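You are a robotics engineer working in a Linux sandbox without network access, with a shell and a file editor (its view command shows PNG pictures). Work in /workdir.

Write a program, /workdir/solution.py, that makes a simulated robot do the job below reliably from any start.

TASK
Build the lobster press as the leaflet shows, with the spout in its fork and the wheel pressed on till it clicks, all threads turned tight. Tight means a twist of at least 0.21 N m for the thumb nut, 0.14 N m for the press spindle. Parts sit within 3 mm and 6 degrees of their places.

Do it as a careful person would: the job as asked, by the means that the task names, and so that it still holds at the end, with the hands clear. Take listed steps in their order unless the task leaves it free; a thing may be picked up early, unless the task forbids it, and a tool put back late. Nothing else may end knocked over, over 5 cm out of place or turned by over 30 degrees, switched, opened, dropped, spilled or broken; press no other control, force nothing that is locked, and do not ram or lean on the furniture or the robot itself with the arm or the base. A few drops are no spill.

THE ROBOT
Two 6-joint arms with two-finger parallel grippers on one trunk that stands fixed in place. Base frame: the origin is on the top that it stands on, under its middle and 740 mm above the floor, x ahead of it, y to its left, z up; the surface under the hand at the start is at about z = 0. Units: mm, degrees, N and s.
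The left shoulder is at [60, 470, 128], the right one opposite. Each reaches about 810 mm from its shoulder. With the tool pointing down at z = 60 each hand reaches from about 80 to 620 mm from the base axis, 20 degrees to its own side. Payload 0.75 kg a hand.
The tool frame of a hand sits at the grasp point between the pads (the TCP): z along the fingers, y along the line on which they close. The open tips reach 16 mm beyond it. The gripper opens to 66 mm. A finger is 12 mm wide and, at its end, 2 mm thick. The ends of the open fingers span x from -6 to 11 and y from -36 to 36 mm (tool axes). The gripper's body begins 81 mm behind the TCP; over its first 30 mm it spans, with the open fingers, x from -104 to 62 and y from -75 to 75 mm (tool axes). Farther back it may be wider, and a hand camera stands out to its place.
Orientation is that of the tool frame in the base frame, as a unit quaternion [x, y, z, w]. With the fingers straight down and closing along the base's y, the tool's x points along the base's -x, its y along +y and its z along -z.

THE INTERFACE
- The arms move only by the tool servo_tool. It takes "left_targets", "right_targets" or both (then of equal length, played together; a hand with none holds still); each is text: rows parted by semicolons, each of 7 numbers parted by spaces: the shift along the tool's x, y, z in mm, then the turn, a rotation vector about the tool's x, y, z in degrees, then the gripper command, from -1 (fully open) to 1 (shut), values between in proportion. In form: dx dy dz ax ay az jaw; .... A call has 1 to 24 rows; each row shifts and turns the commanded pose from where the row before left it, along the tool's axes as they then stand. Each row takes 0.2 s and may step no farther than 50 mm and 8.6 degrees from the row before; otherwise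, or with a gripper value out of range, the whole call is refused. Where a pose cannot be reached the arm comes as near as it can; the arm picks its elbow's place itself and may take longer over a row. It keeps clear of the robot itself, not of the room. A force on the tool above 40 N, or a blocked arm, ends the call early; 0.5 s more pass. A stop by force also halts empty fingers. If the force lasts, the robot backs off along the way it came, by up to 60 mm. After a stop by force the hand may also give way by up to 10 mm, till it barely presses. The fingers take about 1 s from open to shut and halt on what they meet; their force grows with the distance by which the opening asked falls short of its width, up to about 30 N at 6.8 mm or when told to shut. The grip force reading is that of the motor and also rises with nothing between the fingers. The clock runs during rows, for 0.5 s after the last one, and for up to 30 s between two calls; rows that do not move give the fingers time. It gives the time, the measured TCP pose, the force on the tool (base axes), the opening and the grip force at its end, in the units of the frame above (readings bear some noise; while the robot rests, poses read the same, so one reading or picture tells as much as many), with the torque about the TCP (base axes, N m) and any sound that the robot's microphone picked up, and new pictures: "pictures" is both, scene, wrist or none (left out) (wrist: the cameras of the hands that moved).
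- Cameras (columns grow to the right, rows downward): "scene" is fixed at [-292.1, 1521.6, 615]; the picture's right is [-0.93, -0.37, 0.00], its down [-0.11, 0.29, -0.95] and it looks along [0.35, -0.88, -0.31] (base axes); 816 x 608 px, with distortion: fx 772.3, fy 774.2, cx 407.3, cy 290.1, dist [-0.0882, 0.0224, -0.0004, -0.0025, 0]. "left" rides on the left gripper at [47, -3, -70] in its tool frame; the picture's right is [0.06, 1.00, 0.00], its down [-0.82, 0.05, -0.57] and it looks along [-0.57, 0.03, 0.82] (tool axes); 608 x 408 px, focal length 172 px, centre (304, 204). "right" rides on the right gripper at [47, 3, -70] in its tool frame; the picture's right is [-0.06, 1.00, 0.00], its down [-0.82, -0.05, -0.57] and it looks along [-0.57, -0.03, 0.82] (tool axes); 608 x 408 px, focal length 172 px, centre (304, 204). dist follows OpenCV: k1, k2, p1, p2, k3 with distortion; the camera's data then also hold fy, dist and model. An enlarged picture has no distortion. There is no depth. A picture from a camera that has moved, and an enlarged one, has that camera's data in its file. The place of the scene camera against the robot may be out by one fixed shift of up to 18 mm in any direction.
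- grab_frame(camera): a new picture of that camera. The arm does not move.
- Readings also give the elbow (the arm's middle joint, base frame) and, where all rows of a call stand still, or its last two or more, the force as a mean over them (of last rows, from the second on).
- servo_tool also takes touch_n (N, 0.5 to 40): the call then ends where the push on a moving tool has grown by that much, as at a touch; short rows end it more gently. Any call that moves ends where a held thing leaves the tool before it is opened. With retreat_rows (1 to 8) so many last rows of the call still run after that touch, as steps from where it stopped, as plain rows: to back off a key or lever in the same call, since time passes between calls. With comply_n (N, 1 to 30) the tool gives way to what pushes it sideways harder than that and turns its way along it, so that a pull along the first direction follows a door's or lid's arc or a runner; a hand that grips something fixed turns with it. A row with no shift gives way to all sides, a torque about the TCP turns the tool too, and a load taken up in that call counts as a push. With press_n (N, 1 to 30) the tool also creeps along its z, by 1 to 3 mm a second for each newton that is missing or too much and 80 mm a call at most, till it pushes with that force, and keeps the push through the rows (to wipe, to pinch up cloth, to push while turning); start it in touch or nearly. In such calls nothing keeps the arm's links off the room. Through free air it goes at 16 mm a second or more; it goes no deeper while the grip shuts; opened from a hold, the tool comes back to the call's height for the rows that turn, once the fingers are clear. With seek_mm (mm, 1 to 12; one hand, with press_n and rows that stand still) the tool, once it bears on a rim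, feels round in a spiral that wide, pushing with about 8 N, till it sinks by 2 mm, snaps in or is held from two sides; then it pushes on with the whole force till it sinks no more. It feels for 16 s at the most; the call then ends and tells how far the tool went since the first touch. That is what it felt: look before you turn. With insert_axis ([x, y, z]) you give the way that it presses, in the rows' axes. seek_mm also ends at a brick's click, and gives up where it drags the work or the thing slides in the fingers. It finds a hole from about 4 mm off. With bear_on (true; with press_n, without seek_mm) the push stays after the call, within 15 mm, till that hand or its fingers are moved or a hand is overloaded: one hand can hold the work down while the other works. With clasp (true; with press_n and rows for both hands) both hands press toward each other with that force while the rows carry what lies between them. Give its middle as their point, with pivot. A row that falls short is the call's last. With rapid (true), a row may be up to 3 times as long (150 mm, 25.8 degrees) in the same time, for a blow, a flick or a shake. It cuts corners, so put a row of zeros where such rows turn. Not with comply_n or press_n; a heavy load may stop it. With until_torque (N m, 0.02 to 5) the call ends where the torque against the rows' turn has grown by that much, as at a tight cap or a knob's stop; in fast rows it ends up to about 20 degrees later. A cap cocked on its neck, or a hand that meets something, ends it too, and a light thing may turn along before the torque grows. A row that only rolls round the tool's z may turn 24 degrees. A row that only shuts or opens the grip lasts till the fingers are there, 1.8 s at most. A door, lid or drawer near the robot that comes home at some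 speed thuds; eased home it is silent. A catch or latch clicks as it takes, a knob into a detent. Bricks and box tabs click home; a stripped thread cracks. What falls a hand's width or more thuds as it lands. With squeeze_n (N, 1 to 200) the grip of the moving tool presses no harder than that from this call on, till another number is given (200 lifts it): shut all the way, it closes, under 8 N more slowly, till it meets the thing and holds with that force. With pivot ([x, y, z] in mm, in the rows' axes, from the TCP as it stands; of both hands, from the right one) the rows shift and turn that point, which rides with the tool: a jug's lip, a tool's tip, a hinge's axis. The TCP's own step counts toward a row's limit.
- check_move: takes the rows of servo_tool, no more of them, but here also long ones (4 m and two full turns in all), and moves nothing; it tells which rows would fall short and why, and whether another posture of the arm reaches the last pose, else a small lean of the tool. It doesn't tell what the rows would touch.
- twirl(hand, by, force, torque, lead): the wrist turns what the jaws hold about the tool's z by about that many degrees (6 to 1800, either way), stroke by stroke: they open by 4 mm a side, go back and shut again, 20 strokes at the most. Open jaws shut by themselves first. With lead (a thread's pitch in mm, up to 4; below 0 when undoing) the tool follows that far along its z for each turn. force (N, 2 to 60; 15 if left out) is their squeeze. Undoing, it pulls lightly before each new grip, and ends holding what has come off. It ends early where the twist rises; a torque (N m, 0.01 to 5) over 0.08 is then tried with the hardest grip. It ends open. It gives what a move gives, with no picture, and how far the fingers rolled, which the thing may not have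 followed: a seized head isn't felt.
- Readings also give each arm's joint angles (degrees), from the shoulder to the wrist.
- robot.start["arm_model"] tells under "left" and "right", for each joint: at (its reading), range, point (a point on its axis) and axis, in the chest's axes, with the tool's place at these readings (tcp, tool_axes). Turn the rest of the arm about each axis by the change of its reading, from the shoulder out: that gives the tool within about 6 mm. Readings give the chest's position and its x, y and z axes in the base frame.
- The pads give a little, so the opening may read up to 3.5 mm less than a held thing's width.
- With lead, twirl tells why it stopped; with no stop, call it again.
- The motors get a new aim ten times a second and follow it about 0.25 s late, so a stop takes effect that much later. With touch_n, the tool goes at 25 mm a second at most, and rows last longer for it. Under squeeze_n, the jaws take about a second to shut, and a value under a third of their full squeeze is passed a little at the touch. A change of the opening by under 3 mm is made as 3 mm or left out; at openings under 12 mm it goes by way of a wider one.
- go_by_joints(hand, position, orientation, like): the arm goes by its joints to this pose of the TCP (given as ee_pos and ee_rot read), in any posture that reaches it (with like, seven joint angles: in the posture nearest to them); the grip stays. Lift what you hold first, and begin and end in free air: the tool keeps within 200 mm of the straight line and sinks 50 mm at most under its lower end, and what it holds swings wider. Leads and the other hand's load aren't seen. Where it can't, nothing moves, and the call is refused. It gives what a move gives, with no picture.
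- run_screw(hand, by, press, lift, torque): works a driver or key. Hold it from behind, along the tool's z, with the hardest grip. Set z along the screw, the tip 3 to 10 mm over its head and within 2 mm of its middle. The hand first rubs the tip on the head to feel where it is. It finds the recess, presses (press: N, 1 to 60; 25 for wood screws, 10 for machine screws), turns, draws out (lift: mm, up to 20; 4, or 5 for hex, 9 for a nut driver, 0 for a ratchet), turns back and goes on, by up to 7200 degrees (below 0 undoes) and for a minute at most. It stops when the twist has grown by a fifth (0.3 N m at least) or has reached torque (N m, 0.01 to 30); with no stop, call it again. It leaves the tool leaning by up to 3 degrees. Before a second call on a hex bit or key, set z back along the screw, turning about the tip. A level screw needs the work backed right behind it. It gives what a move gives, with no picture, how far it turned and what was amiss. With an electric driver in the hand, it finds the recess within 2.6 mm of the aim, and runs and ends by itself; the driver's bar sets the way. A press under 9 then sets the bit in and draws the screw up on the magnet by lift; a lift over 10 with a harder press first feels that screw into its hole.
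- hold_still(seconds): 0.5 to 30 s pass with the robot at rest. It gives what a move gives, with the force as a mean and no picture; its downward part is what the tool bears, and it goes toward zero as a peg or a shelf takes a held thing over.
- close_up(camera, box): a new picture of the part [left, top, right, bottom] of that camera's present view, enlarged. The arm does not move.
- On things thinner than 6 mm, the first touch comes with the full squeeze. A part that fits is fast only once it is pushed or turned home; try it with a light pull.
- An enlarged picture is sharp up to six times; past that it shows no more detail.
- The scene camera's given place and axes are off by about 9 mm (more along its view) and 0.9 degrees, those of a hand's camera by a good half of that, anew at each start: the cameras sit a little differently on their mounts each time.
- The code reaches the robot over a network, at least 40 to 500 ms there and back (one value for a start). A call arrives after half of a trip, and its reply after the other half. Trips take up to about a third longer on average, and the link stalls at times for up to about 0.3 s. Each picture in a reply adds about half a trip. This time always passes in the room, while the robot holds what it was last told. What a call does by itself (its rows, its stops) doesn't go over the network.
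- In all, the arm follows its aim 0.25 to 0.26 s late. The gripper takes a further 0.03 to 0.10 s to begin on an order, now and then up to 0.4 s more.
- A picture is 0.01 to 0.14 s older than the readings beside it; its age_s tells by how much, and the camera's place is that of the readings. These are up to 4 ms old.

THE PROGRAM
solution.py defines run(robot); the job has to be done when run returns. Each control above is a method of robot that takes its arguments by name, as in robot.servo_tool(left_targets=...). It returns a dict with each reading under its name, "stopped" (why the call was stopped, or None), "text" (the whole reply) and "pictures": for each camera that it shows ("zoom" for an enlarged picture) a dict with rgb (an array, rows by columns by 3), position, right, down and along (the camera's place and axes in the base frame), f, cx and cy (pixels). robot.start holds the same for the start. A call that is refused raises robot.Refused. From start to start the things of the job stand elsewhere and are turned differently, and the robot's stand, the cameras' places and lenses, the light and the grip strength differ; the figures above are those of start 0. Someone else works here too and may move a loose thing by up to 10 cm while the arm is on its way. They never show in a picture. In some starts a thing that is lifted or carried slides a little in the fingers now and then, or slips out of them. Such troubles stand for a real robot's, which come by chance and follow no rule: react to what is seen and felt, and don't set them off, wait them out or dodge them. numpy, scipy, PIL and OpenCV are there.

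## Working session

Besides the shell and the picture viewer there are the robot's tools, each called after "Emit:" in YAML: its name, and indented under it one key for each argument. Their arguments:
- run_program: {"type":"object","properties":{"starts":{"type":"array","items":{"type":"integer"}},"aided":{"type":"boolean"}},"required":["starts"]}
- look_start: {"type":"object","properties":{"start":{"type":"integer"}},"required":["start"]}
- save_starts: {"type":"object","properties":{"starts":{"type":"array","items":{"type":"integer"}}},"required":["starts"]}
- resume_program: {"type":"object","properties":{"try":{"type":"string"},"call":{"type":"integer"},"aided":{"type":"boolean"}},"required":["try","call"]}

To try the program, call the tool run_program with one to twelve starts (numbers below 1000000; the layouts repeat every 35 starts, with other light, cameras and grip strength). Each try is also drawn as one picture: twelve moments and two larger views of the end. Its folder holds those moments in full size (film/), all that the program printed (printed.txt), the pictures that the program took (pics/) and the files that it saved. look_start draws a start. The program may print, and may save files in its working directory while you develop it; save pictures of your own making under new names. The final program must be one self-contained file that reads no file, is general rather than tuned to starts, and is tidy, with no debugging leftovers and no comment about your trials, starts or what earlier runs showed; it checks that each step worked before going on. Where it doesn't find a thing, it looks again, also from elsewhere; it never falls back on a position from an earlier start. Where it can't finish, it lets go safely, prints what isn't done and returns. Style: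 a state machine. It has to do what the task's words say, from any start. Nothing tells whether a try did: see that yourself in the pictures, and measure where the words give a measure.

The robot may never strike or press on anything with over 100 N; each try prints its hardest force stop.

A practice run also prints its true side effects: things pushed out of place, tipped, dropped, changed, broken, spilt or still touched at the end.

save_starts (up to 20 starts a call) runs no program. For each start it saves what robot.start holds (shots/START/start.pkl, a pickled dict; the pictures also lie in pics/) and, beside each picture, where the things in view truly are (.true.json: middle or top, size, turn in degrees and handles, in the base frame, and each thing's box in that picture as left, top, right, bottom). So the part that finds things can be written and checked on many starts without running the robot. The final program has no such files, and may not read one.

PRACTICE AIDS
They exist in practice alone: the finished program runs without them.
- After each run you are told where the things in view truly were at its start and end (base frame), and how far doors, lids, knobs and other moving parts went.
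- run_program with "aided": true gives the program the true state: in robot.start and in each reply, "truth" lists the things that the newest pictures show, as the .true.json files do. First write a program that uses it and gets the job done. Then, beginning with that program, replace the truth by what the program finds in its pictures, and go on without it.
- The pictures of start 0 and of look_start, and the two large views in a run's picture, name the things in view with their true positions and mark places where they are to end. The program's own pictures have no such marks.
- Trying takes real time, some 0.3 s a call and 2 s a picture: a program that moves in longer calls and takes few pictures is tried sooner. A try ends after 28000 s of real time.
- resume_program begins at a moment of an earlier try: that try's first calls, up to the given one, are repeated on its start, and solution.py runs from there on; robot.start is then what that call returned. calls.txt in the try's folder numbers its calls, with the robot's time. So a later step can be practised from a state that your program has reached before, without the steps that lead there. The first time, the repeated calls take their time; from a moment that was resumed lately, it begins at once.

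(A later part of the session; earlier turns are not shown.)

```bash
cd /workdir; cat dev/k_job.py; cd dev; for f in rec.py hooks.py truthroom.py x0.py fake.py util.py t_find.py t_plan.py b.sh mk.py cp.sh calls.py fits.py sub.py; do echo "### $f"; cat $f; done
```

```text
from j_screw import *


# ------------------------------------------------------------------ the job

class Step:
    """A part's turn in the leaflet: where it comes to rest on the base, how far it slides down to there once it has
    entered, and how far it has to be lifted from where it lay."""

    def __init__(self, kind, height, drop, lift, places=(0,)):
        self.kind, self.drop, self.lift = kind, drop, lift
        self.seats = [pose((x, 0, height)) for x in places]


RODS = (-ROD_SPAN, ROD_SPAN)
STEPS = [Step(POT, 22, 12, 40), Step(BASKET, 26, 58, 30), Step(PLUNGER, 90, 20, 30),
         *[Step(COLUMN, 22, 162, 50, RODS)] * 2, Step(YOKE, 157, 27, 30),
         *[Step(NUT, 180, 4, 25, RODS)] * 2, Step(SPINDLE, 145, 34, 35), Step(WHEEL, 199, 14, 30)]


class Job:
    """The state machine: each state does one thing, checks it and gives the next state; None ends the job."""

    PATIENCE = 9

    def __init__(self, robot):
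        self.robot = robot
        self.room = Room([Arm(robot, name) for name in ("left", "right")])
        self.bench = Bench(self.room, Thing(BASE, np.eye(4)))
        self.lookout = Lookout(self.room)
        self.steps, self.unsorted, self.failures = list(STEPS), [], 0
        self.begin_step()

    def begin_step(self):
        self.thing = self.arm = self.plan = self.seat = self.screwing = None
        self.failures, self.detours, self.doubts, self.fast = 0, 0, 0, False
        self.room.mishaps = []
        for arm in self.room.arms:
            arm.clicks = 0

    @property
    def step(self):
        return self.steps[0]

    def free_seats(self):
        taken = [thing.T[:2, 3] for thing in self.bench.built if thing.kind is self.step.kind]
        seats = [self.bench.base.T @ seat for seat in self.step.seats]
        return [seat for seat in seats if all(np.linalg.norm(seat[:2, 3] - place) > 20 for place in taken)]

    def nearest_seat(self, point):
        return min(self.free_seats(), key=lambda seat: np.linalg.norm(seat[:2, 3] - point[:2]))

    def on_press(self, thing):
        offset = thing.T[:3, 3] - self.nearest_seat(thing.middle)[:3, 3]
        return np.hypot(*offset[:2]) < 45 and offset[2] > -20

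    def run(self):
        state = self.calibrate
        while state:
            try:
                state = state()
            except (Trouble, self.robot.Refused) as trouble:
                print(f"{state.__name__}: {trouble}")
                state = self.after_trouble(state)

    def after_trouble(self, state):
        self.failures += 1
        if state == self.finish:
            return self.finish if self.failures < self.PATIENCE + 3 else None
        if state == self.give_up:
            return self.finish
        if self.failures > self.PATIENCE:
            return self.give_up
        if state in (self.calibrate, self.survey, self.pick_out, self.review):
            return state
        if self.arm:
            self.room.mishaps.append(self.arm.tool)
        return self.recover

    def calibrate(self):
        self.bench.base.T = upright((300, 70 + (0, 0, -170, 170)[self.failures % 4], 0))
        Calibration(self.room, self.bench.base).run()
        self.room.things.append(self.bench.base)
        return self.survey

    def survey(self):
        self.unsorted = self.lookout.survey((0, 25, -25)[self.failures % 3])
        return self.pick_out

    def pick_out(self):
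        while self.unsorted:
            self.lookout.pick_out(*self.unsorted.pop(0))
        self.begin_step()
        return self.choose

    def choose(self):
        """Plans the next leg of a part of this step's kind."""
        if any(thing.kind is self.step.kind for thing in self.room.missing):
            return self.find
        loose = [thing for thing in self.room.but(*self.bench.built) if thing.kind is self.step.kind]
        routes = [route(self.room, thing, self.lift(thing), self.free_seats(), self.step.drop, 2.5 + 5 * self.detours)
                  for thing in loose]
        (_, self.plan), self.thing = min(zip(routes, loose), key=lambda option: option[0][0])
        if self.plan is None:
            raise Trouble(f"neither hand can get at the {self.step.kind.name}")
        self.arm = self.plan.arm
        return self.take

    def lift(self, thing):
        return self.step.drop + 20 if self.on_press(thing) else self.step.lift

    def find(self):
        """Looks for a missing part, on its seat first if it was last seen near there."""
        step = self.step
        self.thing = thing = next(thing for thing in self.room.missing if thing.kind is step.kind)
        seat = self.nearest_seat(thing.middle)
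        if self.on_press(thing):
            sunk = THREADS[step.kind].travel - self.screwing.left() if self.screwing else 0
            self.lookout.pinpoint(thing, apply(seat, step.kind.middle), seat[2, 3] + np.array([-sunk, 10]))
        if thing in self.room.missing:
            self.lookout.find(thing, self.bench.base)
        offset = thing.T[:3, 3] - seat[:3, 3]
        if np.hypot(*offset[:2]) > 5 or not -15 < offset[2] < 4 or thing.tilt > 7:
            self.screwing = None
            return self.choose
        if step.kind in THREADS:
            self.screwing = self.screwing or Screwing(self.room, thing)
            self.seat = self.seat if self.seat is not None and apart(self.seat, seat)[0] < 20 else seat
            return self.tighten
        self.seat, self.arm = seat, self.lookout.nearest_arm(thing.middle)
        return self.choose if self.doubts or (step.kind is WHEEL and not self.fast) else self.check

    def take(self):
        if not self.bench.reach_for(self.thing, self.plan):
            self.failures += 0.5
            return self.choose if self.failures <= self.PATIENCE else self.give_up
        self.bench.take(self.thing, self.plan, self.lift(self.thing))
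        return self.carry if self.plan.direct else self.set_down

    def carry(self):
        """Takes the held part to its seat and lowers it there."""
        arm, drop = self.arm, self.step.drop
        for _ in range(3):
            shift, degrees = apart(inverse(arm.load.T), self.plan.grip)
            if shift > 5 or degrees > 7 or self.room.mishaps:
                self.plan.grip, self.plan.end = inverse(arm.load.T), best_end(self.room, arm, self.free_seats(), drop)
            if self.plan.end is None:
                return self.set_down
            hover = lifted(self.plan.end @ inverse(arm.load.T), drop + HOVER)
            self.room.use(arm)
            self.room.travel(arm, hover)
            self.bench.inspect(arm)
            if apart(hover, lifted(self.plan.end @ inverse(arm.load.T), drop + HOVER)) < (8, 8):
                break
        self.seat = self.nearest_seat(self.plan.end[:3, 3])
        self.bench.insert(arm, self.plan.end, drop)
        return self.fasten

    def set_down(self):
        """Puts the held part on the counter, to be taken anew."""
        end = None if self.plan.direct else self.plan.end
        for poses in resting_places(self.room, self.thing) if end is None else ():
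            end = best_end(self.room, self.arm, poses, 0) if end is None else end
        if end is None:
            raise Trouble(f"there is no place to put the {self.thing.kind.name} down")
        self.room.use(self.arm)
        self.bench.put_down(self.arm, end)
        self.detours += 1
        return self.choose

    def fasten(self):
        """Presses the wheel home or starts a thread, and lets go."""
        if self.step.kind in THREADS:
            self.screwing = Screwing(self.room, self.thing)
            self.screwing.start(self.arm, self.seat)
            return self.tighten
        if self.step.kind is WHEEL:
            self.bench.press_home(self.arm)
            self.fast = True
        self.bench.release(self.arm)
        return self.check

    def tighten(self):
        self.thing.T = self.seat
        try:
            self.screwing.tighten(self.seat)
        finally:
            self.arm = self.screwing.arm
        self.fast = self.screwing.left() < 1.5
        self.seat = lifted(self.seat, -self.screwing.thread.travel)
        return self.check

    def check(self):
        """Takes a part as built if it is felt to be fast, or shows on its seat from one of two sides."""
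        thing, bench = self.thing, self.bench
        thing.T = self.seat
        if not (self.fast or bench.shows_seated(self.arm.look(thing.surroundings), thing) or any(
                bench.shows_seated(view, thing)
                for view in self.room.watch(self.arm, thing.middle, around(thing.middle, 110, 110), 270, 30, 25))):
            self.doubts += 1
            raise Trouble(f"the {thing.kind.name} does not show on its seat")
        bench.built.append(thing)
        self.steps.pop(0)
        self.begin_step()
        return self.choose if self.steps else self.review

    def recover(self):
        """Frees the hand and looks where the press is; a part that the hand no longer holds is searched for."""
        arm = self.arm or self.lookout.nearest_arm(self.bench.base.middle)
        self.bench.retreat(arm)
        if self.thing and not arm.load:
            self.room.lose(self.thing)
        if self.bench.base.distance(arm.tool[:3, 3] * [1, 1, 0]) < 100:
            self.bench.follow_press(next(other for other in (arm, *self.room.arms) if not other.load))
        if arm.load:
            arm.load.mishaps += 1
            return self.carry if self.plan.direct and arm.load.mishaps < 3 else self.set_down
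        return self.choose

    def review(self):
        self.bench.follow_press(self.lookout.nearest_arm(self.bench.base.middle))
        print("The press is built.")
        return self.finish

    def give_up(self):
        print("Not done:", ", ".join(step.kind.name for step in self.steps) or "the last look at the press")
        if self.arm:
            self.bench.retreat(self.arm)
            if self.arm.load:
                self.set_down()
        return self.finish

    def finish(self):
        """Takes both hands clear, and empty."""
        for arm in sorted(self.room.arms, key=lambda arm: arm is not self.arm):
            if arm.load:
                arm.feel(lifted(arm.tool, -arm.tool[2, 3]), 6)
                arm.let_go()
                self.bench.retreat(arm)
            self.room.park(arm)


def run(robot):
    Job(robot).run()
### rec.py
import pickle, time, sys, traceback
np.set_printoptions(precision=2, suppress=True, linewidth=200)
LOG=open('dev.txt','w') if __name__!='x' else None
def say(*a): print(*a,file=LOG); LOG.flush()
class Rec:
    def __init__(s,robot):
        s.tag=''; s.r=robot; s.start=robot.start; s.Refused=robot.Refused; s.n=0; s.t=0; s.f=open('log.pkl','wb'); s.put('start',{},robot.start)
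    def put(s,n,k,r):
        d={k:v for k,v in r.items() if k!='pictures'}; s.t=r.get('time',s.t)
        d['pictures']={c:{a:(b if a!='rgb' else cv2.imencode('.png',np.asarray(b))[1].tobytes()) for a,b in p.items()} for c,p in r.get('pictures',{}).items()}; d['real']=time.time(); d['tag']=s.tag
        pickle.dump((n,k,d),s.f); s.f.flush()
        if r.get('truth'): s.truth=r['truth']
        if r.get('stopped'): say('   #',s.n,'STOP',r['stopped'][:150])
    def __getattr__(s,n):
        if n.startswith('_') or n=='truth': raise AttributeError(n)
        def f(**k):
            r=getattr(s.r,n)(**k); s.n+=1; s.put(n,k,r); return r
        return f
import os, glob
START=int(os.getcwd().split('start')[-1]) if 'start' in os.getcwd() else int(sys.argv[1]) if len(sys.argv)>1 and sys.argv[1].isdigit() else 0
def _ids():
    return {id(v):k for k,v in globals().items() if isinstance(v,(Kind,Grips))}
def checkpoint(robot,obj,name):
    ids=_ids()
    class P(pickle.Pickler):
        def persistent_id(s,o):
            if o is robot: return 'robot'
            if isinstance(o,type) and o.__name__ in CLASSES: return 'class:'+o.__name__
            return ids.get(id(o))
        def reducer_override(s,o):
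            if type(o).__name__ in CLASSES and not isinstance(o,type) and id(o) not in ids:
                d={k:v for k,v in o.__dict__.items() if k not in ('reply','maps')}
                return (object.__new__,(type(o),),d)
            return NotImplemented
    with open(f'state_{robot.t:.2f}.pkl','wb') as f: P(f).dump(obj)
    say(f'== CHECKPOINT {name} call {robot.n} t {robot.t:.1f}')
def restore(robot):
    g=G
    class U(pickle.Unpickler):
        def persistent_load(s,p): return robot if p=='robot' else g[p.split(':')[-1]]
    files=glob.glob(f'/workdir/runs/*_start{START}/state_*.pkl'); t=robot.start['time']
    if t<1: return None
    best=min(files,key=lambda f:(round(abs(float(f.split('_')[-1][:-4])-t),1),-os.path.getmtime(f))); say('restore',best,t)
    return U(open(best,'rb')).load()
G=globals()
CLASSES={k for k,v in list(G.items()) if isinstance(v,type) and v.__module__==Arm.__module__}
def sixs(d): return '['+' '.join(f'{v:.1f}' for v in np.r_[d[:3],np.degrees(d[3:])])+']'
def trace(cls,name,after=None):
    f=getattr(cls,name)
    def g(*a,**k):
        try: r=f(*a,**k)
        except Trouble as e: say('  !',name,e); raise
        if after: after(r,*a,**k)
        return r
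    setattr(cls,name,g)
def wrapfn(name,after):
    f=G[name]
    def g(*a,**k):
        r=f(*a,**k); after(r,*a,**k); return r
    G[name]=g
LAST={}
def overlay(view,model,T,others,name):
    im=view.rgb[:,:,::-1].copy(); _,_,px,nr=view.outline(model,T,others)
    for p in px: cv2.circle(im,(int(p[0]*16),int(p[1]*16)),14,(0,255,0),-1,cv2.LINE_AA,4)
    cv2.putText(im,name,(3,16),0,0.55,(0,255,255),2); os.makedirs('fit',exist_ok=True); cv2.imwrite(f'fit/{name.split()[0]}.jpg',im)
### hooks.py
def hook(robot):
    def srch(fit,view,model,poses,shifts,step,prior,others=(),keep=3):
        LAST['fit']=fit; name=sys._getframe(2).f_code.co_name
        if name!='add':
            overlay(view,model,fit.T,others,f'{robot.n:03d} {name} {fit.share:.2f}/{fit.count}')
            with open('fits.pkl','ab') as f: pickle.dump(dict(n=robot.n,name=name,T=fit.T,camera=view.camera,tool=view.tool,width=view.arm.width,kind=next((k.name for k in GRIPS if k.model is model),'group')),f)
    wrapfn('search',srch)
    wrapfn('grade',lambda g,*a:LAST.update(grade=g))
    def tr(th):
        c=[t for t in getattr(robot,'truth',[]) if isinstance(t,dict) and NAME.get(t['name']) is th.kind]
        if not c: return ''
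        t=min(c,key=lambda t:np.linalg.norm(th.middle-t['centre'])); return f"true-est {np.array(t['centre'])-th.middle} tilt {t['tilt']} (est {angle(th.T[:3,2],UP):.1f})"
    fs=lambda:f"share {LAST['fit'].share:.2f}/{LAST['fit'].count}"
    trace(Bench,'recheck',lambda r,b,a,th:say(f'  #{robot.n} recheck',th.kind.name,r,fs(),f"grade {LAST['grade']:.2f}",tr(th)))
    def insp(r,b,a):
        h=a.load; old=LAST.get('hold'); LAST['hold']=h.T
        say(f'  #{robot.n} inspect w {a.width:.1f} F {a.force}',fs(),'moved',sixs(gap(old,h.T)),'pinch',apply(h.T,apply(inverse(old),PINCH))-PINCH,tr(h.thing))
    f=Bench.inspect
< truncated lines 330-352 >
...NUT,'press base':BASE}
def true_things(start):
    import json
    out=[]
    for t in json.load(open(f'/workdir/shots/{start%35}/pics/000_scene.true.json'))['things']:
        k=NAME.get(t['name'])
        if k is None: continue
        R=about(UP,t['yaw']); c=np.array(t['centre'])
        if k is SPINDLE and t['tilt']>45: R=SPIN.get(start%35,1)
        if k is SPINDLE and t['tilt']>45: R=about(UP,t['yaw']+90*R)@about((0,1,0),t['tilt'])
        T=pose(c-R@k.middle,R)
        if k in (BASE,TRAY,DRAINER,LEAFLET): T[:3,3]=[*c[:2],0]
        out.append(Thing(k,T))
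    return out
SPIN={}
### x0.py
STD=('time','left_','right_','chest','hardest','stops so far','left joints','right joints')
def note(robot,a,r,tag=''):
    a.note(r); a.aim=a.read
    say(f"#{robot.n} {tag} t {r['time']:.1f} p {a.tool[:3,3]} q6 {np.degrees(a.read[5]):.0f} w {a.width} g {r[a.name+'_grip_force']} F {a.force} M {a.torque}",' / '.join(l[:260] for l in r['text'].split('\n') if not l.startswith(STD)))
def tru(robot,a,name,pts):
    a.look(pts); say('    truth',[(t['centre'],t['yaw'],t['tilt']) for t in robot.truth if name in t['name']], [t for t in robot.truth if name in t['name']][:1] if robot.n<4 else '')
def snap(b):
    Z={POT:22,BASKET:26,PLUNGER:90,COLUMN:22,YOKE:157,NUT:171}
    for t in b.built[1:]:
        if t.kind not in Z: continue
        L=inverse(b.base.T)@t.T; t.T=b.base.T@upright((85*np.sign(L[0,3])*(t.kind in (NUT,COLUMN)),0,Z[t.kind]),0)
### fake.py
"""kinematic stand-in robot, for catching coding errors: python3 dev/fake.py START"""
import sys,os,pickle,numpy as np
from scipy.spatial.transform import Rotation as Ro
sys.path.insert(0,'/workdir/dev'); import a_geom as g, b_kin as bk
class Fake:
    class Refused(Exception): pass
    def __init__(s,n):
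        s.start=pickle.load(open(f'/workdir/shots/{n}/start.pkl','rb')); s.t=0; s.st=dict(s.start)
        s.k={h:bk.Linkage(s.start['arm_model'][h],np.array([0,0,128.])) for h in('left','right')}; s.T={h:k.forward(k.first) for h,k in s.k.items()}
        cam=lambda p:g.pose(p['position'],np.column_stack([p['right'],p['down'],p['along']]))
        s.m={h:g.inverse(s.T[h])@cam(s.start['pictures'][h]) for h in s.k}; s.q={h:k.first for h,k in s.k.items()}
    def servo_tool(s,**k):
        for h in s.k:
            if h+'_targets' in k:
                rows=k[h+'_targets'].split(';'); assert len(rows)<=24
                for r in rows:
                    v=np.array(r.split(),float); assert np.linalg.norm(v[:3])<=50 and (np.linalg.norm(v[3:6])<=8.6 or (abs(v[3:5]).max()<1e-9 and abs(v[5])<=24)) and abs(v[6])<=1,v
                    s.T[h]=s.T[h]@g.pose(v[:3],g.turn(np.radians(v[3:6]))); s.t+=.2; a=s.k[h].solve(s.T[h]); P=np.radians([0.14, 0.66, 0.44, 0.18, 0.2, 0.24]); s.q[h]=np.clip(s.q[h],a-P,a+P)
                T=s.k[h].forward(s.q[h]); j=np.zeros(7); j[s.k[h].JOINTS]=np.degrees(s.q[h]*s.k[h].signs)
                s.st.update({h+'_ee_pos':T[:3,3],h+'_ee_rot':Ro.from_matrix(T[:3,:3]).as_quat(),h+'_joint angles':j,h+'_gripper_width':max(33*(1-v[6]),getattr(s,'w',0))})
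        s.t+=.75; return dict(s.st,time=s.t,stopped=None,text="",pictures={})
    def pic(s,h):
        C=s.k[h].forward(s.q[h])@s.m[h]; return dict(s.start['pictures'][h],position=C[:3,3],right=C[:3,0],down=C[:3,1],along=C[:3,2])
    def grab_frame(s,camera): return dict(pictures={camera:s.pic(camera)})
    def close_up(s,camera,box): return dict(pictures={"zoom":s.pic(camera if camera!="scene" else "left")})
if __name__=='__main__':
    os.makedirs('/tmp/fake',exist_ok=True); os.chdir('/tmp/fake'); sys.path.insert(0,'/workdir'); import solution as S
    S.search=lambda view,model,poses,*a,**k: S.Fit(poses[len(poses)//2],.9,200,np.zeros((6,6)),np.zeros(6)); S.grade=lambda *a:.6; S.Calibration.add=lambda *a:True
    fk=Fake(int(sys.argv[1])); tt=S.Bench.take
    def take(b,thing,*a): fk.w=S.GRIPS[thing.kind].width; return tt(b,thing,*a)
    S.Bench.take=take; pol=S.Calibration.polish
    def polish(c): c.base.T=[t for t in S.true_things(S.START) if t.kind is S.BASE][0].T
    S.Calibration.polish=polish
    S.run(fk); print(open('dev.txt').read())
### util.py
import json, glob, pickle, sys, os
sys.path.insert(0,'/workdir/dev')
from a_geom import *
np.set_printoptions(precision=2, suppress=True, linewidth=200)
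def load(run,n,kind='*'):
    f=sorted(glob.glob(f'/workdir/runs/{run}/pics/{n:03d}_{kind}.png'))[0]; p=json.load(open(f[:-3]+'json')); p['rgb']=cv2.imread(f)[:,:,::-1]
    R=Rotation.from_matrix(np.column_stack([p['right'],p['down'],p['along']])).as_matrix()
    v=View(p,pose(p['position'],R)); v.n=n; return v
def draw(v,items,sc=1.0,img=None,col=(0,255,0),r=0.8):
    im=cv2.resize(v.rgb[:,:,::-1],None,fx=sc,fy=sc,interpolation=cv2.INTER_CUBIC).copy() if img is None else img
    for m,T in items:
        _,_,px,nr=v.outline(m,T,items)
        for p,n in zip(px,nr):
            t=np.array([-n[1],n[0]])*1.2; a=((p+.5)*sc-.5+t)*16; b=((p+.5)*sc-.5-t)*16
            cv2.line(im,tuple(int(x) for x in a),tuple(int(x) for x in b),col,1,cv2.LINE_AA,4)
    return im
def grid(ims,cols,out):
    h=max(i.shape[0] for i in ims); w=max(i.shape[1] for i in ims)
    ims=[np.pad(i,((0,h-i.shape[0]),(0,w-i.shape[1]),(0,0))) for i in ims]
    while len(ims)%cols: ims.append(ims[0]*0)
    cv2.imwrite(out,np.vstack([np.hstack(ims[k:k+cols]) for k in range(0,len(ims),cols)]))
def label(im,t): cv2.putText(im,str(t),(3,16),0,0.55,(0,255,255),2); return im
def truth(start): return json.load(open(f'/workdir/shots/{start%35}/pics/000_scene.true.json'))['things']
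from c_arm import *
CAM=pickle.load(open('/workdir/dev/cam.pkl','rb'))
def mount(v,h,w=66.):
    keep=v.camera; v.camera=CAM[h]; m=finger_edges(w); g=np.arange(-18,18.1,2.); sh=np.array([(a,b,c) for a in g for b in g for c in g])
    T=pose(sh[sweep(v,m,np.eye(4),sh,2).argmax()])
    f=refine([v],m,T,belief(6,.5),expected=np.eye(4)); v.camera=keep
    return inverse(f.T)@CAM[h],f
def runviews(run):
    """hand views with nominal camera, tool reading, true mount"""
    log=pickle.load(open(f'/workdir/runs/{run}/log.pkl','rb')); M={h:mount(load(run,0,h),h)[0] for h in CAM}
    files=[os.path.basename(f) for f in sorted(glob.glob(f'/workdir/runs/{run}/pics/*.png'))]; files=[f for f in files if not f.startswith('000')]
    out=[]; last=log[0][2]; i=0
    for n,k,r in log[1:]:
        if 'left_ee_pos' in r: last=r
        if r['pictures']:
            f=files[i]; i+=1; h=k.get('camera')
            if h in CAM:
                v=load(run,int(f[:3])); v.h=h; v.tag=r['tag']; v.r=last; v.w=last[h+'_gripper_width']
                v.tool=pose(last[h+'_ee_pos'],v.camera[:3,:3]@CAM[h][:3,:3].T); v.mount=M[h]; v.camera=v.tool@M[h]; v.screens=[(finger_screen(v.w),v.tool)]; out.append(v)
    return out
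def locate(v,m,T,reach=40,prior=None,others=()):
    x,y=v.camera[:3,0],v.camera[:3,1]
    best=None
    for yaw in (-4,0,4):
        T1=nudged(T,np.r_[0,0,0,0,0,np.radians(yaw)]); sh=lattice(reach,3,x,y); s=sweep(v,m,T1,sh,3,others)
        if best is None or s.max()>best[0]: best=s.max(),nudged(T1,np.r_[sh[s.argmax()],0,0,0])
    return refine([v],m,best[1],belief(15,4) if prior is None else prior,others,spreads=(10,7,5,3,2,1.5,1.2))
def readlog(run):
    out=[]
    with open(glob.glob(f'/workdir/runs/{run}*/log.pkl')[0] if not os.path.exists(f'/workdir/runs/{run}/log.pkl') else f'/workdir/runs/{run}/log.pkl','rb') as f:
        while True:
            try: out.append(pickle.load(f))
            except EOFError: return out
def pics(log,tag=None):
    out=[]
    for i,(n,k,r) in enumerate(log):
        for c,p in r['pictures'].items():
            if tag is None or r['tag']==tag:
                p=dict(p); p['rgb']=cv2.imdecode(np.frombuffer(p['rgb'],np.uint8),1); p['call']=i; p['cam']=k.get('camera',c); p['tag']=r['tag']; out.append(p)
    return out
def survey_views(run,tags=('survey','side','leaflet')):
    log=readlog(run); start=dict(log[0][2]); cal=pickle.load(open(f'/workdir/runs/{run}/cal.pkl','rb'))
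    class Rb: pass
    rb=Rb(); rb.start=start; arms={n:Arm(rb,n) for n in ('left','right')}
    for n,a in arms.items(): a.offsets,a.mount=cal[n]
    out=[]
    for p in pics(log):
        if p['tag'] in tags and p['cam'] in arms:
            v=arms[p['cam']].view(p); v.tag=p['tag']; v.call=p['call']; out.append(v)
    return out,cal['base'],arms
def ortho(v,T,z,xr,yr,s=2):
    X,Y=np.meshgrid(np.arange(*xr,1/s),np.arange(yr[1],yr[0],-1/s)); P=apply(T,np.stack([X,Y,0*X+z],-1))
    im=v.sample(v.rgb[:,:,::-1].copy(),v.pixels(P)); im[~v.inside(v.pixels(P))]=0
    for x in range(-1000,1000,50):
        cv2.line(im,(int((x-xr[0])*s),0),(int((x-xr[0])*s),8),(0,0,255)); cv2.line(im,(0,int((yr[1]-x)*s)),(8,int((yr[1]-x)*s)),(0,0,255))
    return im
def tpose(t):
    return upright((*t['centre'][:2],0),t['yaw'])
### t_find.py
import sys,time; sys.path.insert(0,'/workdir/dev')
from util import *
from g_find import *
NAME={'leaflet':'lobster press leaflet','tray':'pot tray','drainer':'peg drainer','pot':'juice pot','basket':'shell basket','plunger':'plunger','wheel':'hand wheel','column':'column','yoke':'yoke','spindle':'press spindle','nut':'thumb nut'}
def go(run,tags):
    s=int(run.split('start')[1]); V,B,A=survey_views(run,tags); tr=truth(s); others=[(BASE.model,B)]; explain(V,Thing(BASE,B)); out=[]; t00=time.time()
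    Lr=((200,130),(520,470)); Rr=((180,-420),(680,-10))
    for kind,tilts,reg,pr,side in [(LEAFLET,[0],((540,-150),(700,260)),belief(20,.1,8,.5),None),(TRAY,[0],((280,220),(440,400)),belief(20,.1,8,.5),'left'),(DRAINER,[0],((280,-280),(440,-120)),belief(20,.1,8,.5),'right'),
        (POT,[0],Lr,belief(10,1,10,2),'left'),(BASKET,[0],Lr,belief(10,1,1,2),'left'),(WHEEL,[0],Lr,belief(10,5,10,3),'left'),(PLUNGER,[0],Lr,belief(10,1,1,2),'left'),
        (COLUMN,[0],Rr,belief(10,1,1,2),'right'),(COLUMN,[0],Rr,belief(10,1,1,2),'right'),(YOKE,[0],Rr,belief(10,6,10,8),'right'),(NUT,[0],Rr,belief(10,1,1,2),'right'),(NUT,[0],Rr,belief(10,1,1,2),'right'),(SPINDLE,[0,92],Rr,belief(10,5,10,3),'right')]:
        vs=[v for v in V if (v.tag=='leaflet')==(side is None) and side in (None,v.arm.name)]; t0=time.time()
        if kind is LEAFLET: kind.rests=lambda t:[upright((0,0,0),y) for y in range(-111,-68,3)]
        g,T=hunt(vs,kind,tilts,reg,others,pr); th=Thing(kind,T); m=th.middle
        c=min((t for t in tr if t['name']==NAME[kind.name]),key=lambda t:np.linalg.norm(m-t['centre'])); e=m-c['centre']
        if kind not in (TRAY,DRAINER): explain(V,th); others.append((kind.model,T))
        g2=hunt(vs,kind,tilts,reg,others,pr)[0] if '-2' in sys.argv and kind.size<150 else 0
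        out.append(f"{kind.name[:4]} {g:.2f}/{g2:.2f} {e[0]:.0f},{e[1]:.0f},{e[2]:.0f} t{angle(T[:3,2],UP)-c['tilt']:.0f}"+(f" y{wrap((heading(T[:3,0])-c['yaw'])*360/kind.period)*kind.period/360:.0f}" if kind.period>60 else '')+f" {time.time()-t0:.1f}s"+(' BAD' if np.linalg.norm(e[:2])>12 else ''))
    print(s,f'{time.time()-t00:.0f}s',' | '.join(out),flush=True)
if __name__=='__main__':
    for r in sys.argv[2:]:
        if r[0]!='-': go(r,sys.argv[1].split(','))
### t_plan.py
import sys,time; sys.path.insert(0,'/workdir/dev')
from util import *
from h_grip import *
exec(open('/workdir/dev/truthroom.py').read())
class Rb: pass
STEPS=[(POT,(0,0,20),12,25),(BASKET,(0,0,23),59,25),(PLUNGER,(0,0,86),21,25),(COLUMN,(85,0,20),164,45),(COLUMN,(-85,0,20),164,45),(YOKE,(0,0,155),29,25),(NUT,(85,0,178),6,25),(NUT,(-85,0,178),6,25),(SPINDLE,(0,0,141),36,40),(WHEEL,(0,0,197),13,25)]
for s in map(int,sys.argv[1:]):
    rb=Rb(); rb.start=pickle.load(open(f'/workdir/shots/{s}/start.pkl','rb')); arms=[Arm(rb,n) for n in('left','right')]; room=Room(arms)
    for a,g in zip(arms,(1,-1)): a.read=a.linkage.solve(pose((330,g*450,280),facing(0)))
    th=true_things(s); room.things+=th; B=[t for t in th if t.kind is BASE][0]; done=[]; out=[]; t0=time.time()
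    for k,p,drop,lift in STEPS:
        seat=B.T@pose(p); txt=''
        for leg in range(2):
            c,pl,home,t=min([(*route(room,t,lift,[seat],drop),t) for t in th if t.kind is k and t not in done],key=lambda o:o[0])
            if pl is None: txt+=' NONE'; break
            z=(pl.end@pl.grip)[:3,:3]; txt+=f" {pl.arm.name[0]}{pl.cost:.1f}"+('' if home else f'@{pl.end[0,3]:.0f},{pl.end[1,3]:.0f}'); t.T=pl.end
            if home: break
        out.append(k.name[:3]+txt); t.T=seat; done.append(t)
    print(s,f'{time.time()-t0:.0f}s',' |'.join(out),flush=True)
### b.sh
#!/bin/bash
cd /workdir; python3 dev/mk.py $(ls dev/[a-z]_*.py | grep -v '/t_' | sed 's/dev\///; s/\.py//') rec truthroom hooks $@ && python3 -m pyflakes solution.py 2>/dev/null | grep -v "imported but unused\|redefinition"; python3 -c "import ast;ast.parse(open('/workdir/solution.py').read())"
### mk.py
import sys,re
# usage: mk.py part part ... -> solution.py
out=[]
for p in sys.argv[1:]:
    t=open(f'/workdir/dev/{p}.py').read()
    t=re.sub(r'(?m)^from [a-z]_\w+ import \*\n','',t)
    out.append(t.strip('\n'))
open('/workdir/solution.py','w').write('\n\n\n'.join(out)+'\n')
### cp.sh
#!/bin/bash
# checkpoints with absolute call numbers
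python3 - "$1" <<'P'
import sys,re
r='/workdir/runs/'+sys.argv[1]; n=len([l for l in open(r+'/calls.txt') if l[0].isdigit()])
sys.path.insert(0,'/workdir/dev'); from util import readlog
off=n-(len(readlog(sys.argv[1]))-1)
print('offset',off,[(m[1],int(m[2])+off) for m in re.finditer(r'CHECKPOINT (\S+) call (\d+)',open(r+'/dev.txt').read())])
P
### calls.py
import sys; sys.path.insert(0,'/workdir/dev')
from util import *
log=readlog(sys.argv[1]); a,b=map(int,sys.argv[2].split('-')); std=('time','left_','right_','chest','hardest','stops so far','left joints','right joints')
for i,(n,k,r) in enumerate(log):
    if a<=i<=b:
        h='left' if 'left_targets' in k or k.get('hand')=='left' else 'right'
        if n in('close_up','grab_frame'): print(i,n,[ (t['name'],t['centre'],t['tilt']) for t in r.get('truth',[]) if len(sys.argv)>3 and sys.argv[3] in t['name']]); continue
        rows=len(k.get(h+'_targets','').split(';')); o={x:y for x,y in k.items() if 'targets' not in x}
        print(i,n[:5],h[0],rows,o or '',f"t{r['time']:.1f}",r[h+'_ee_pos'],'w',r[h+'_gripper_width'],'g',r[h+'_grip_force'],'F',r[h+'_contact_force'],'M',r[h+'_wrist_torque'],' / '.join(l[:230] for l in r['text'].split('\n') if not l.startswith(std)))
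### fits.py
import sys,glob; sys.path.insert(0,'/workdir/dev')
from util import *
run,cols,sc=sys.argv[1],int(sys.argv[2]),float(sys.argv[3]); sel=sys.argv[4:]
F=sorted(glob.glob(f'/workdir/runs/{run}/fit/*.jpg')); n=lambda f:int(os.path.basename(f)[:3])
F=[f for f in F if not sel or str(n(f)) in sel or any('-' in s and int(s.split('-')[0])<=n(f)<=int(s.split('-')[1]) for s in sel)]
grid([cv2.resize(cv2.imread(f),None,fx=sc,fy=sc,interpolation=cv2.INTER_AREA if sc<1 else cv2.INTER_CUBIC) for f in F],cols,'/workdir/v/a.png')
### sub.py
def sub(f,a,b,n=1):
    f='/workdir/dev/'+f+'.py'; t=open(f).read(); assert a in t,(f,a); open(f,'w').write(t.replace(a,b,n))
```

```bash
cd /workdir/dev; cat hooks.py | tail -18; cat truthroom.py | head -4; head -c 1500 /workdir/shots/0/pics/000_scene.true.json; ls /workdir/runs | tail -20; df -h /workdir | tail -1; nproc; free -g | head -2
```

```text
    trace(Bench,'lower',lambda r,b,a,goal,*x,**k:say(f'  #{robot.n} lower left {r:.1f}',sixs(gap(goal,a.tool)),'F',a.force,'w',a.width))
    trace(Arm,'settle',lambda r,a,T,*x,**k:say(f'  #{robot.n} settle',sixs(gap(T,a.tool)),'F',a.force))
    LAST['tr']=tr
def calibrate(robot,b):
    L,R=b.arms; room=b.room; cal=Calibration(b.arms,b.base)
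    guard=Thing(Kind('g',[],[cuboid((130,600),(-400,450),(0,184)),cuboid((590,700),(-400,450),(0,270))]),np.eye(4)); room.things.append(guard)
    for a in b.arms:
        cal.find_mount(a,a.view(robot.start['pictures'][a.name])); a.go(shifted(a.tool,UP*max(0,270-a.tool[2,3])))
    for a in b.arms:
        b.use(a)
        for i,(d,yaw,lean,roll) in enumerate([(400,0,20,0),(330,55,32,-45),(330,-55,32,45),(350,0,50,0),(310,0,12,150),(310,0,20,-100)]):
            p=b.base.T[:3,3]+UP*40; T=room.vantage(a,p,d,yaw,lean,roll)
            if T is None: say('no vantage',a.name,i); continue
            room.travel(a,T); robot.tag='cal'; first=not cal.views
            v=a.look(p+np.array(box((-190,190),(-190,190),(0,))) if first else b.base.skin)
            if not cal.add(v,150 if first else 44,range(0,180,6) if first else range(-8,9,4)): say('cal view failed',a.name,i)
    cal.polish(); room.things.remove(guard); room.things.append(b.base); robot.tag=''
    for a in b.arms: say(a.name,np.degrees(a.offsets),gap(a.told_mount,a.mount)*[1,1,1,57,57,57])
NAME={'lobster press leaflet':LEAFLET,'pot tray':TRAY,'peg drainer':DRAINER,'juice pot':POT,'shell basket':BASKET,'plunger':PLUNGER,'hand wheel':WHEEL,'column':COLUMN,'yoke':YOKE,'press spindle':SPINDLE,'thumb nut':NUT,'press base':BASE}
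def true_things(start):
    import json
    out=[]
{"time_s": 0.0, "things": [{"name": "press base", "centre": [272.0, 55.0, 92.0], "size": [220.0, 132.0, 184.0], "yaw": 161.0, "tilt": 0, "foot_top_z": [0.0, 184.0], "box": [348, 241, 463, 343]}, {"name": "juice pot", "centre": [267.0, 390.0, 36.0], "size": [92.0, 156.0, 62.0], "yaw": -80.0, "tilt": 1, "foot_top_z": [4.0, 68.0], "box": [296, 351, 382, 404]}, {"name": "shell basket", "centre": [279.0, 267.0, 46.0], "size": [83.0, 83.0, 84.0], "yaw": -91.0, "tilt": 0, "foot_top_z": [4.0, 88.0], "box": [338, 318, 383, 374]}, {"name": "plunger", "centre": [440.0, 385.0, 25.0], "size": [74.0, 74.0, 42.0], "yaw": -91.0, "tilt": 0, "foot_top_z": [4.0, 46.0], "box": [237, 355, 277, 385]}, {"name": "column", "centre": [453.0, -125.0, 72.0], "size": [25.0, 25.0, 135.0], "yaw": -90.0, "tilt": 0, "foot_top_z": [4.0, 139.0], "box": [357, 239, 368, 295]}, {"name": "column", "centre": [453.0, -200.0, 72.0], "size": [25.0, 25.0, 135.0], "yaw": -90.0, "tilt": 0, "foot_top_z": [4.0, 139.0], "box": [370, 232, 380, 287]}, {"name": "yoke", "centre": [368.0, -200.0, 25.0], "size": [198.0, 38.0, 22.0], "yaw": -90.0, "tilt": 0, "foot_top_z": [14.0, 36.0], "box": [388, 269, 417, 297]}, {"name": "thumb nut", "centre": [293.0, -305.0, 18.0], "size": [28.0, 27.0, 28.0], "yaw": -49.0, "tilt": 0, "foot_top_z": [4.0, 32.0], "box": [447, 269, 454, 281]}, {"name": "thumb nut", "centre": [277.0, -197.0, 18.0], "size": [28.0, 27.0, 28.0], "yaw": 88.0, "tilt": 0, "foot_top_z": [4.0, 32.0]}, {"name": "press spind018_start19
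019_start19
020_start19
021_start19
022_start19
023_start19
023_start21
023_start33
023_start8
024_start8
025_start8
026_start19
027_start21
028_start19
029_start19
030_start19
031_start19
032_start19
033_start19
034_start19
/dev/vda        252G  2.6G   79G   4% /
2
               total        used        free      shared  buff/cache   available
Mem:               3           0           3           0           0           3
```

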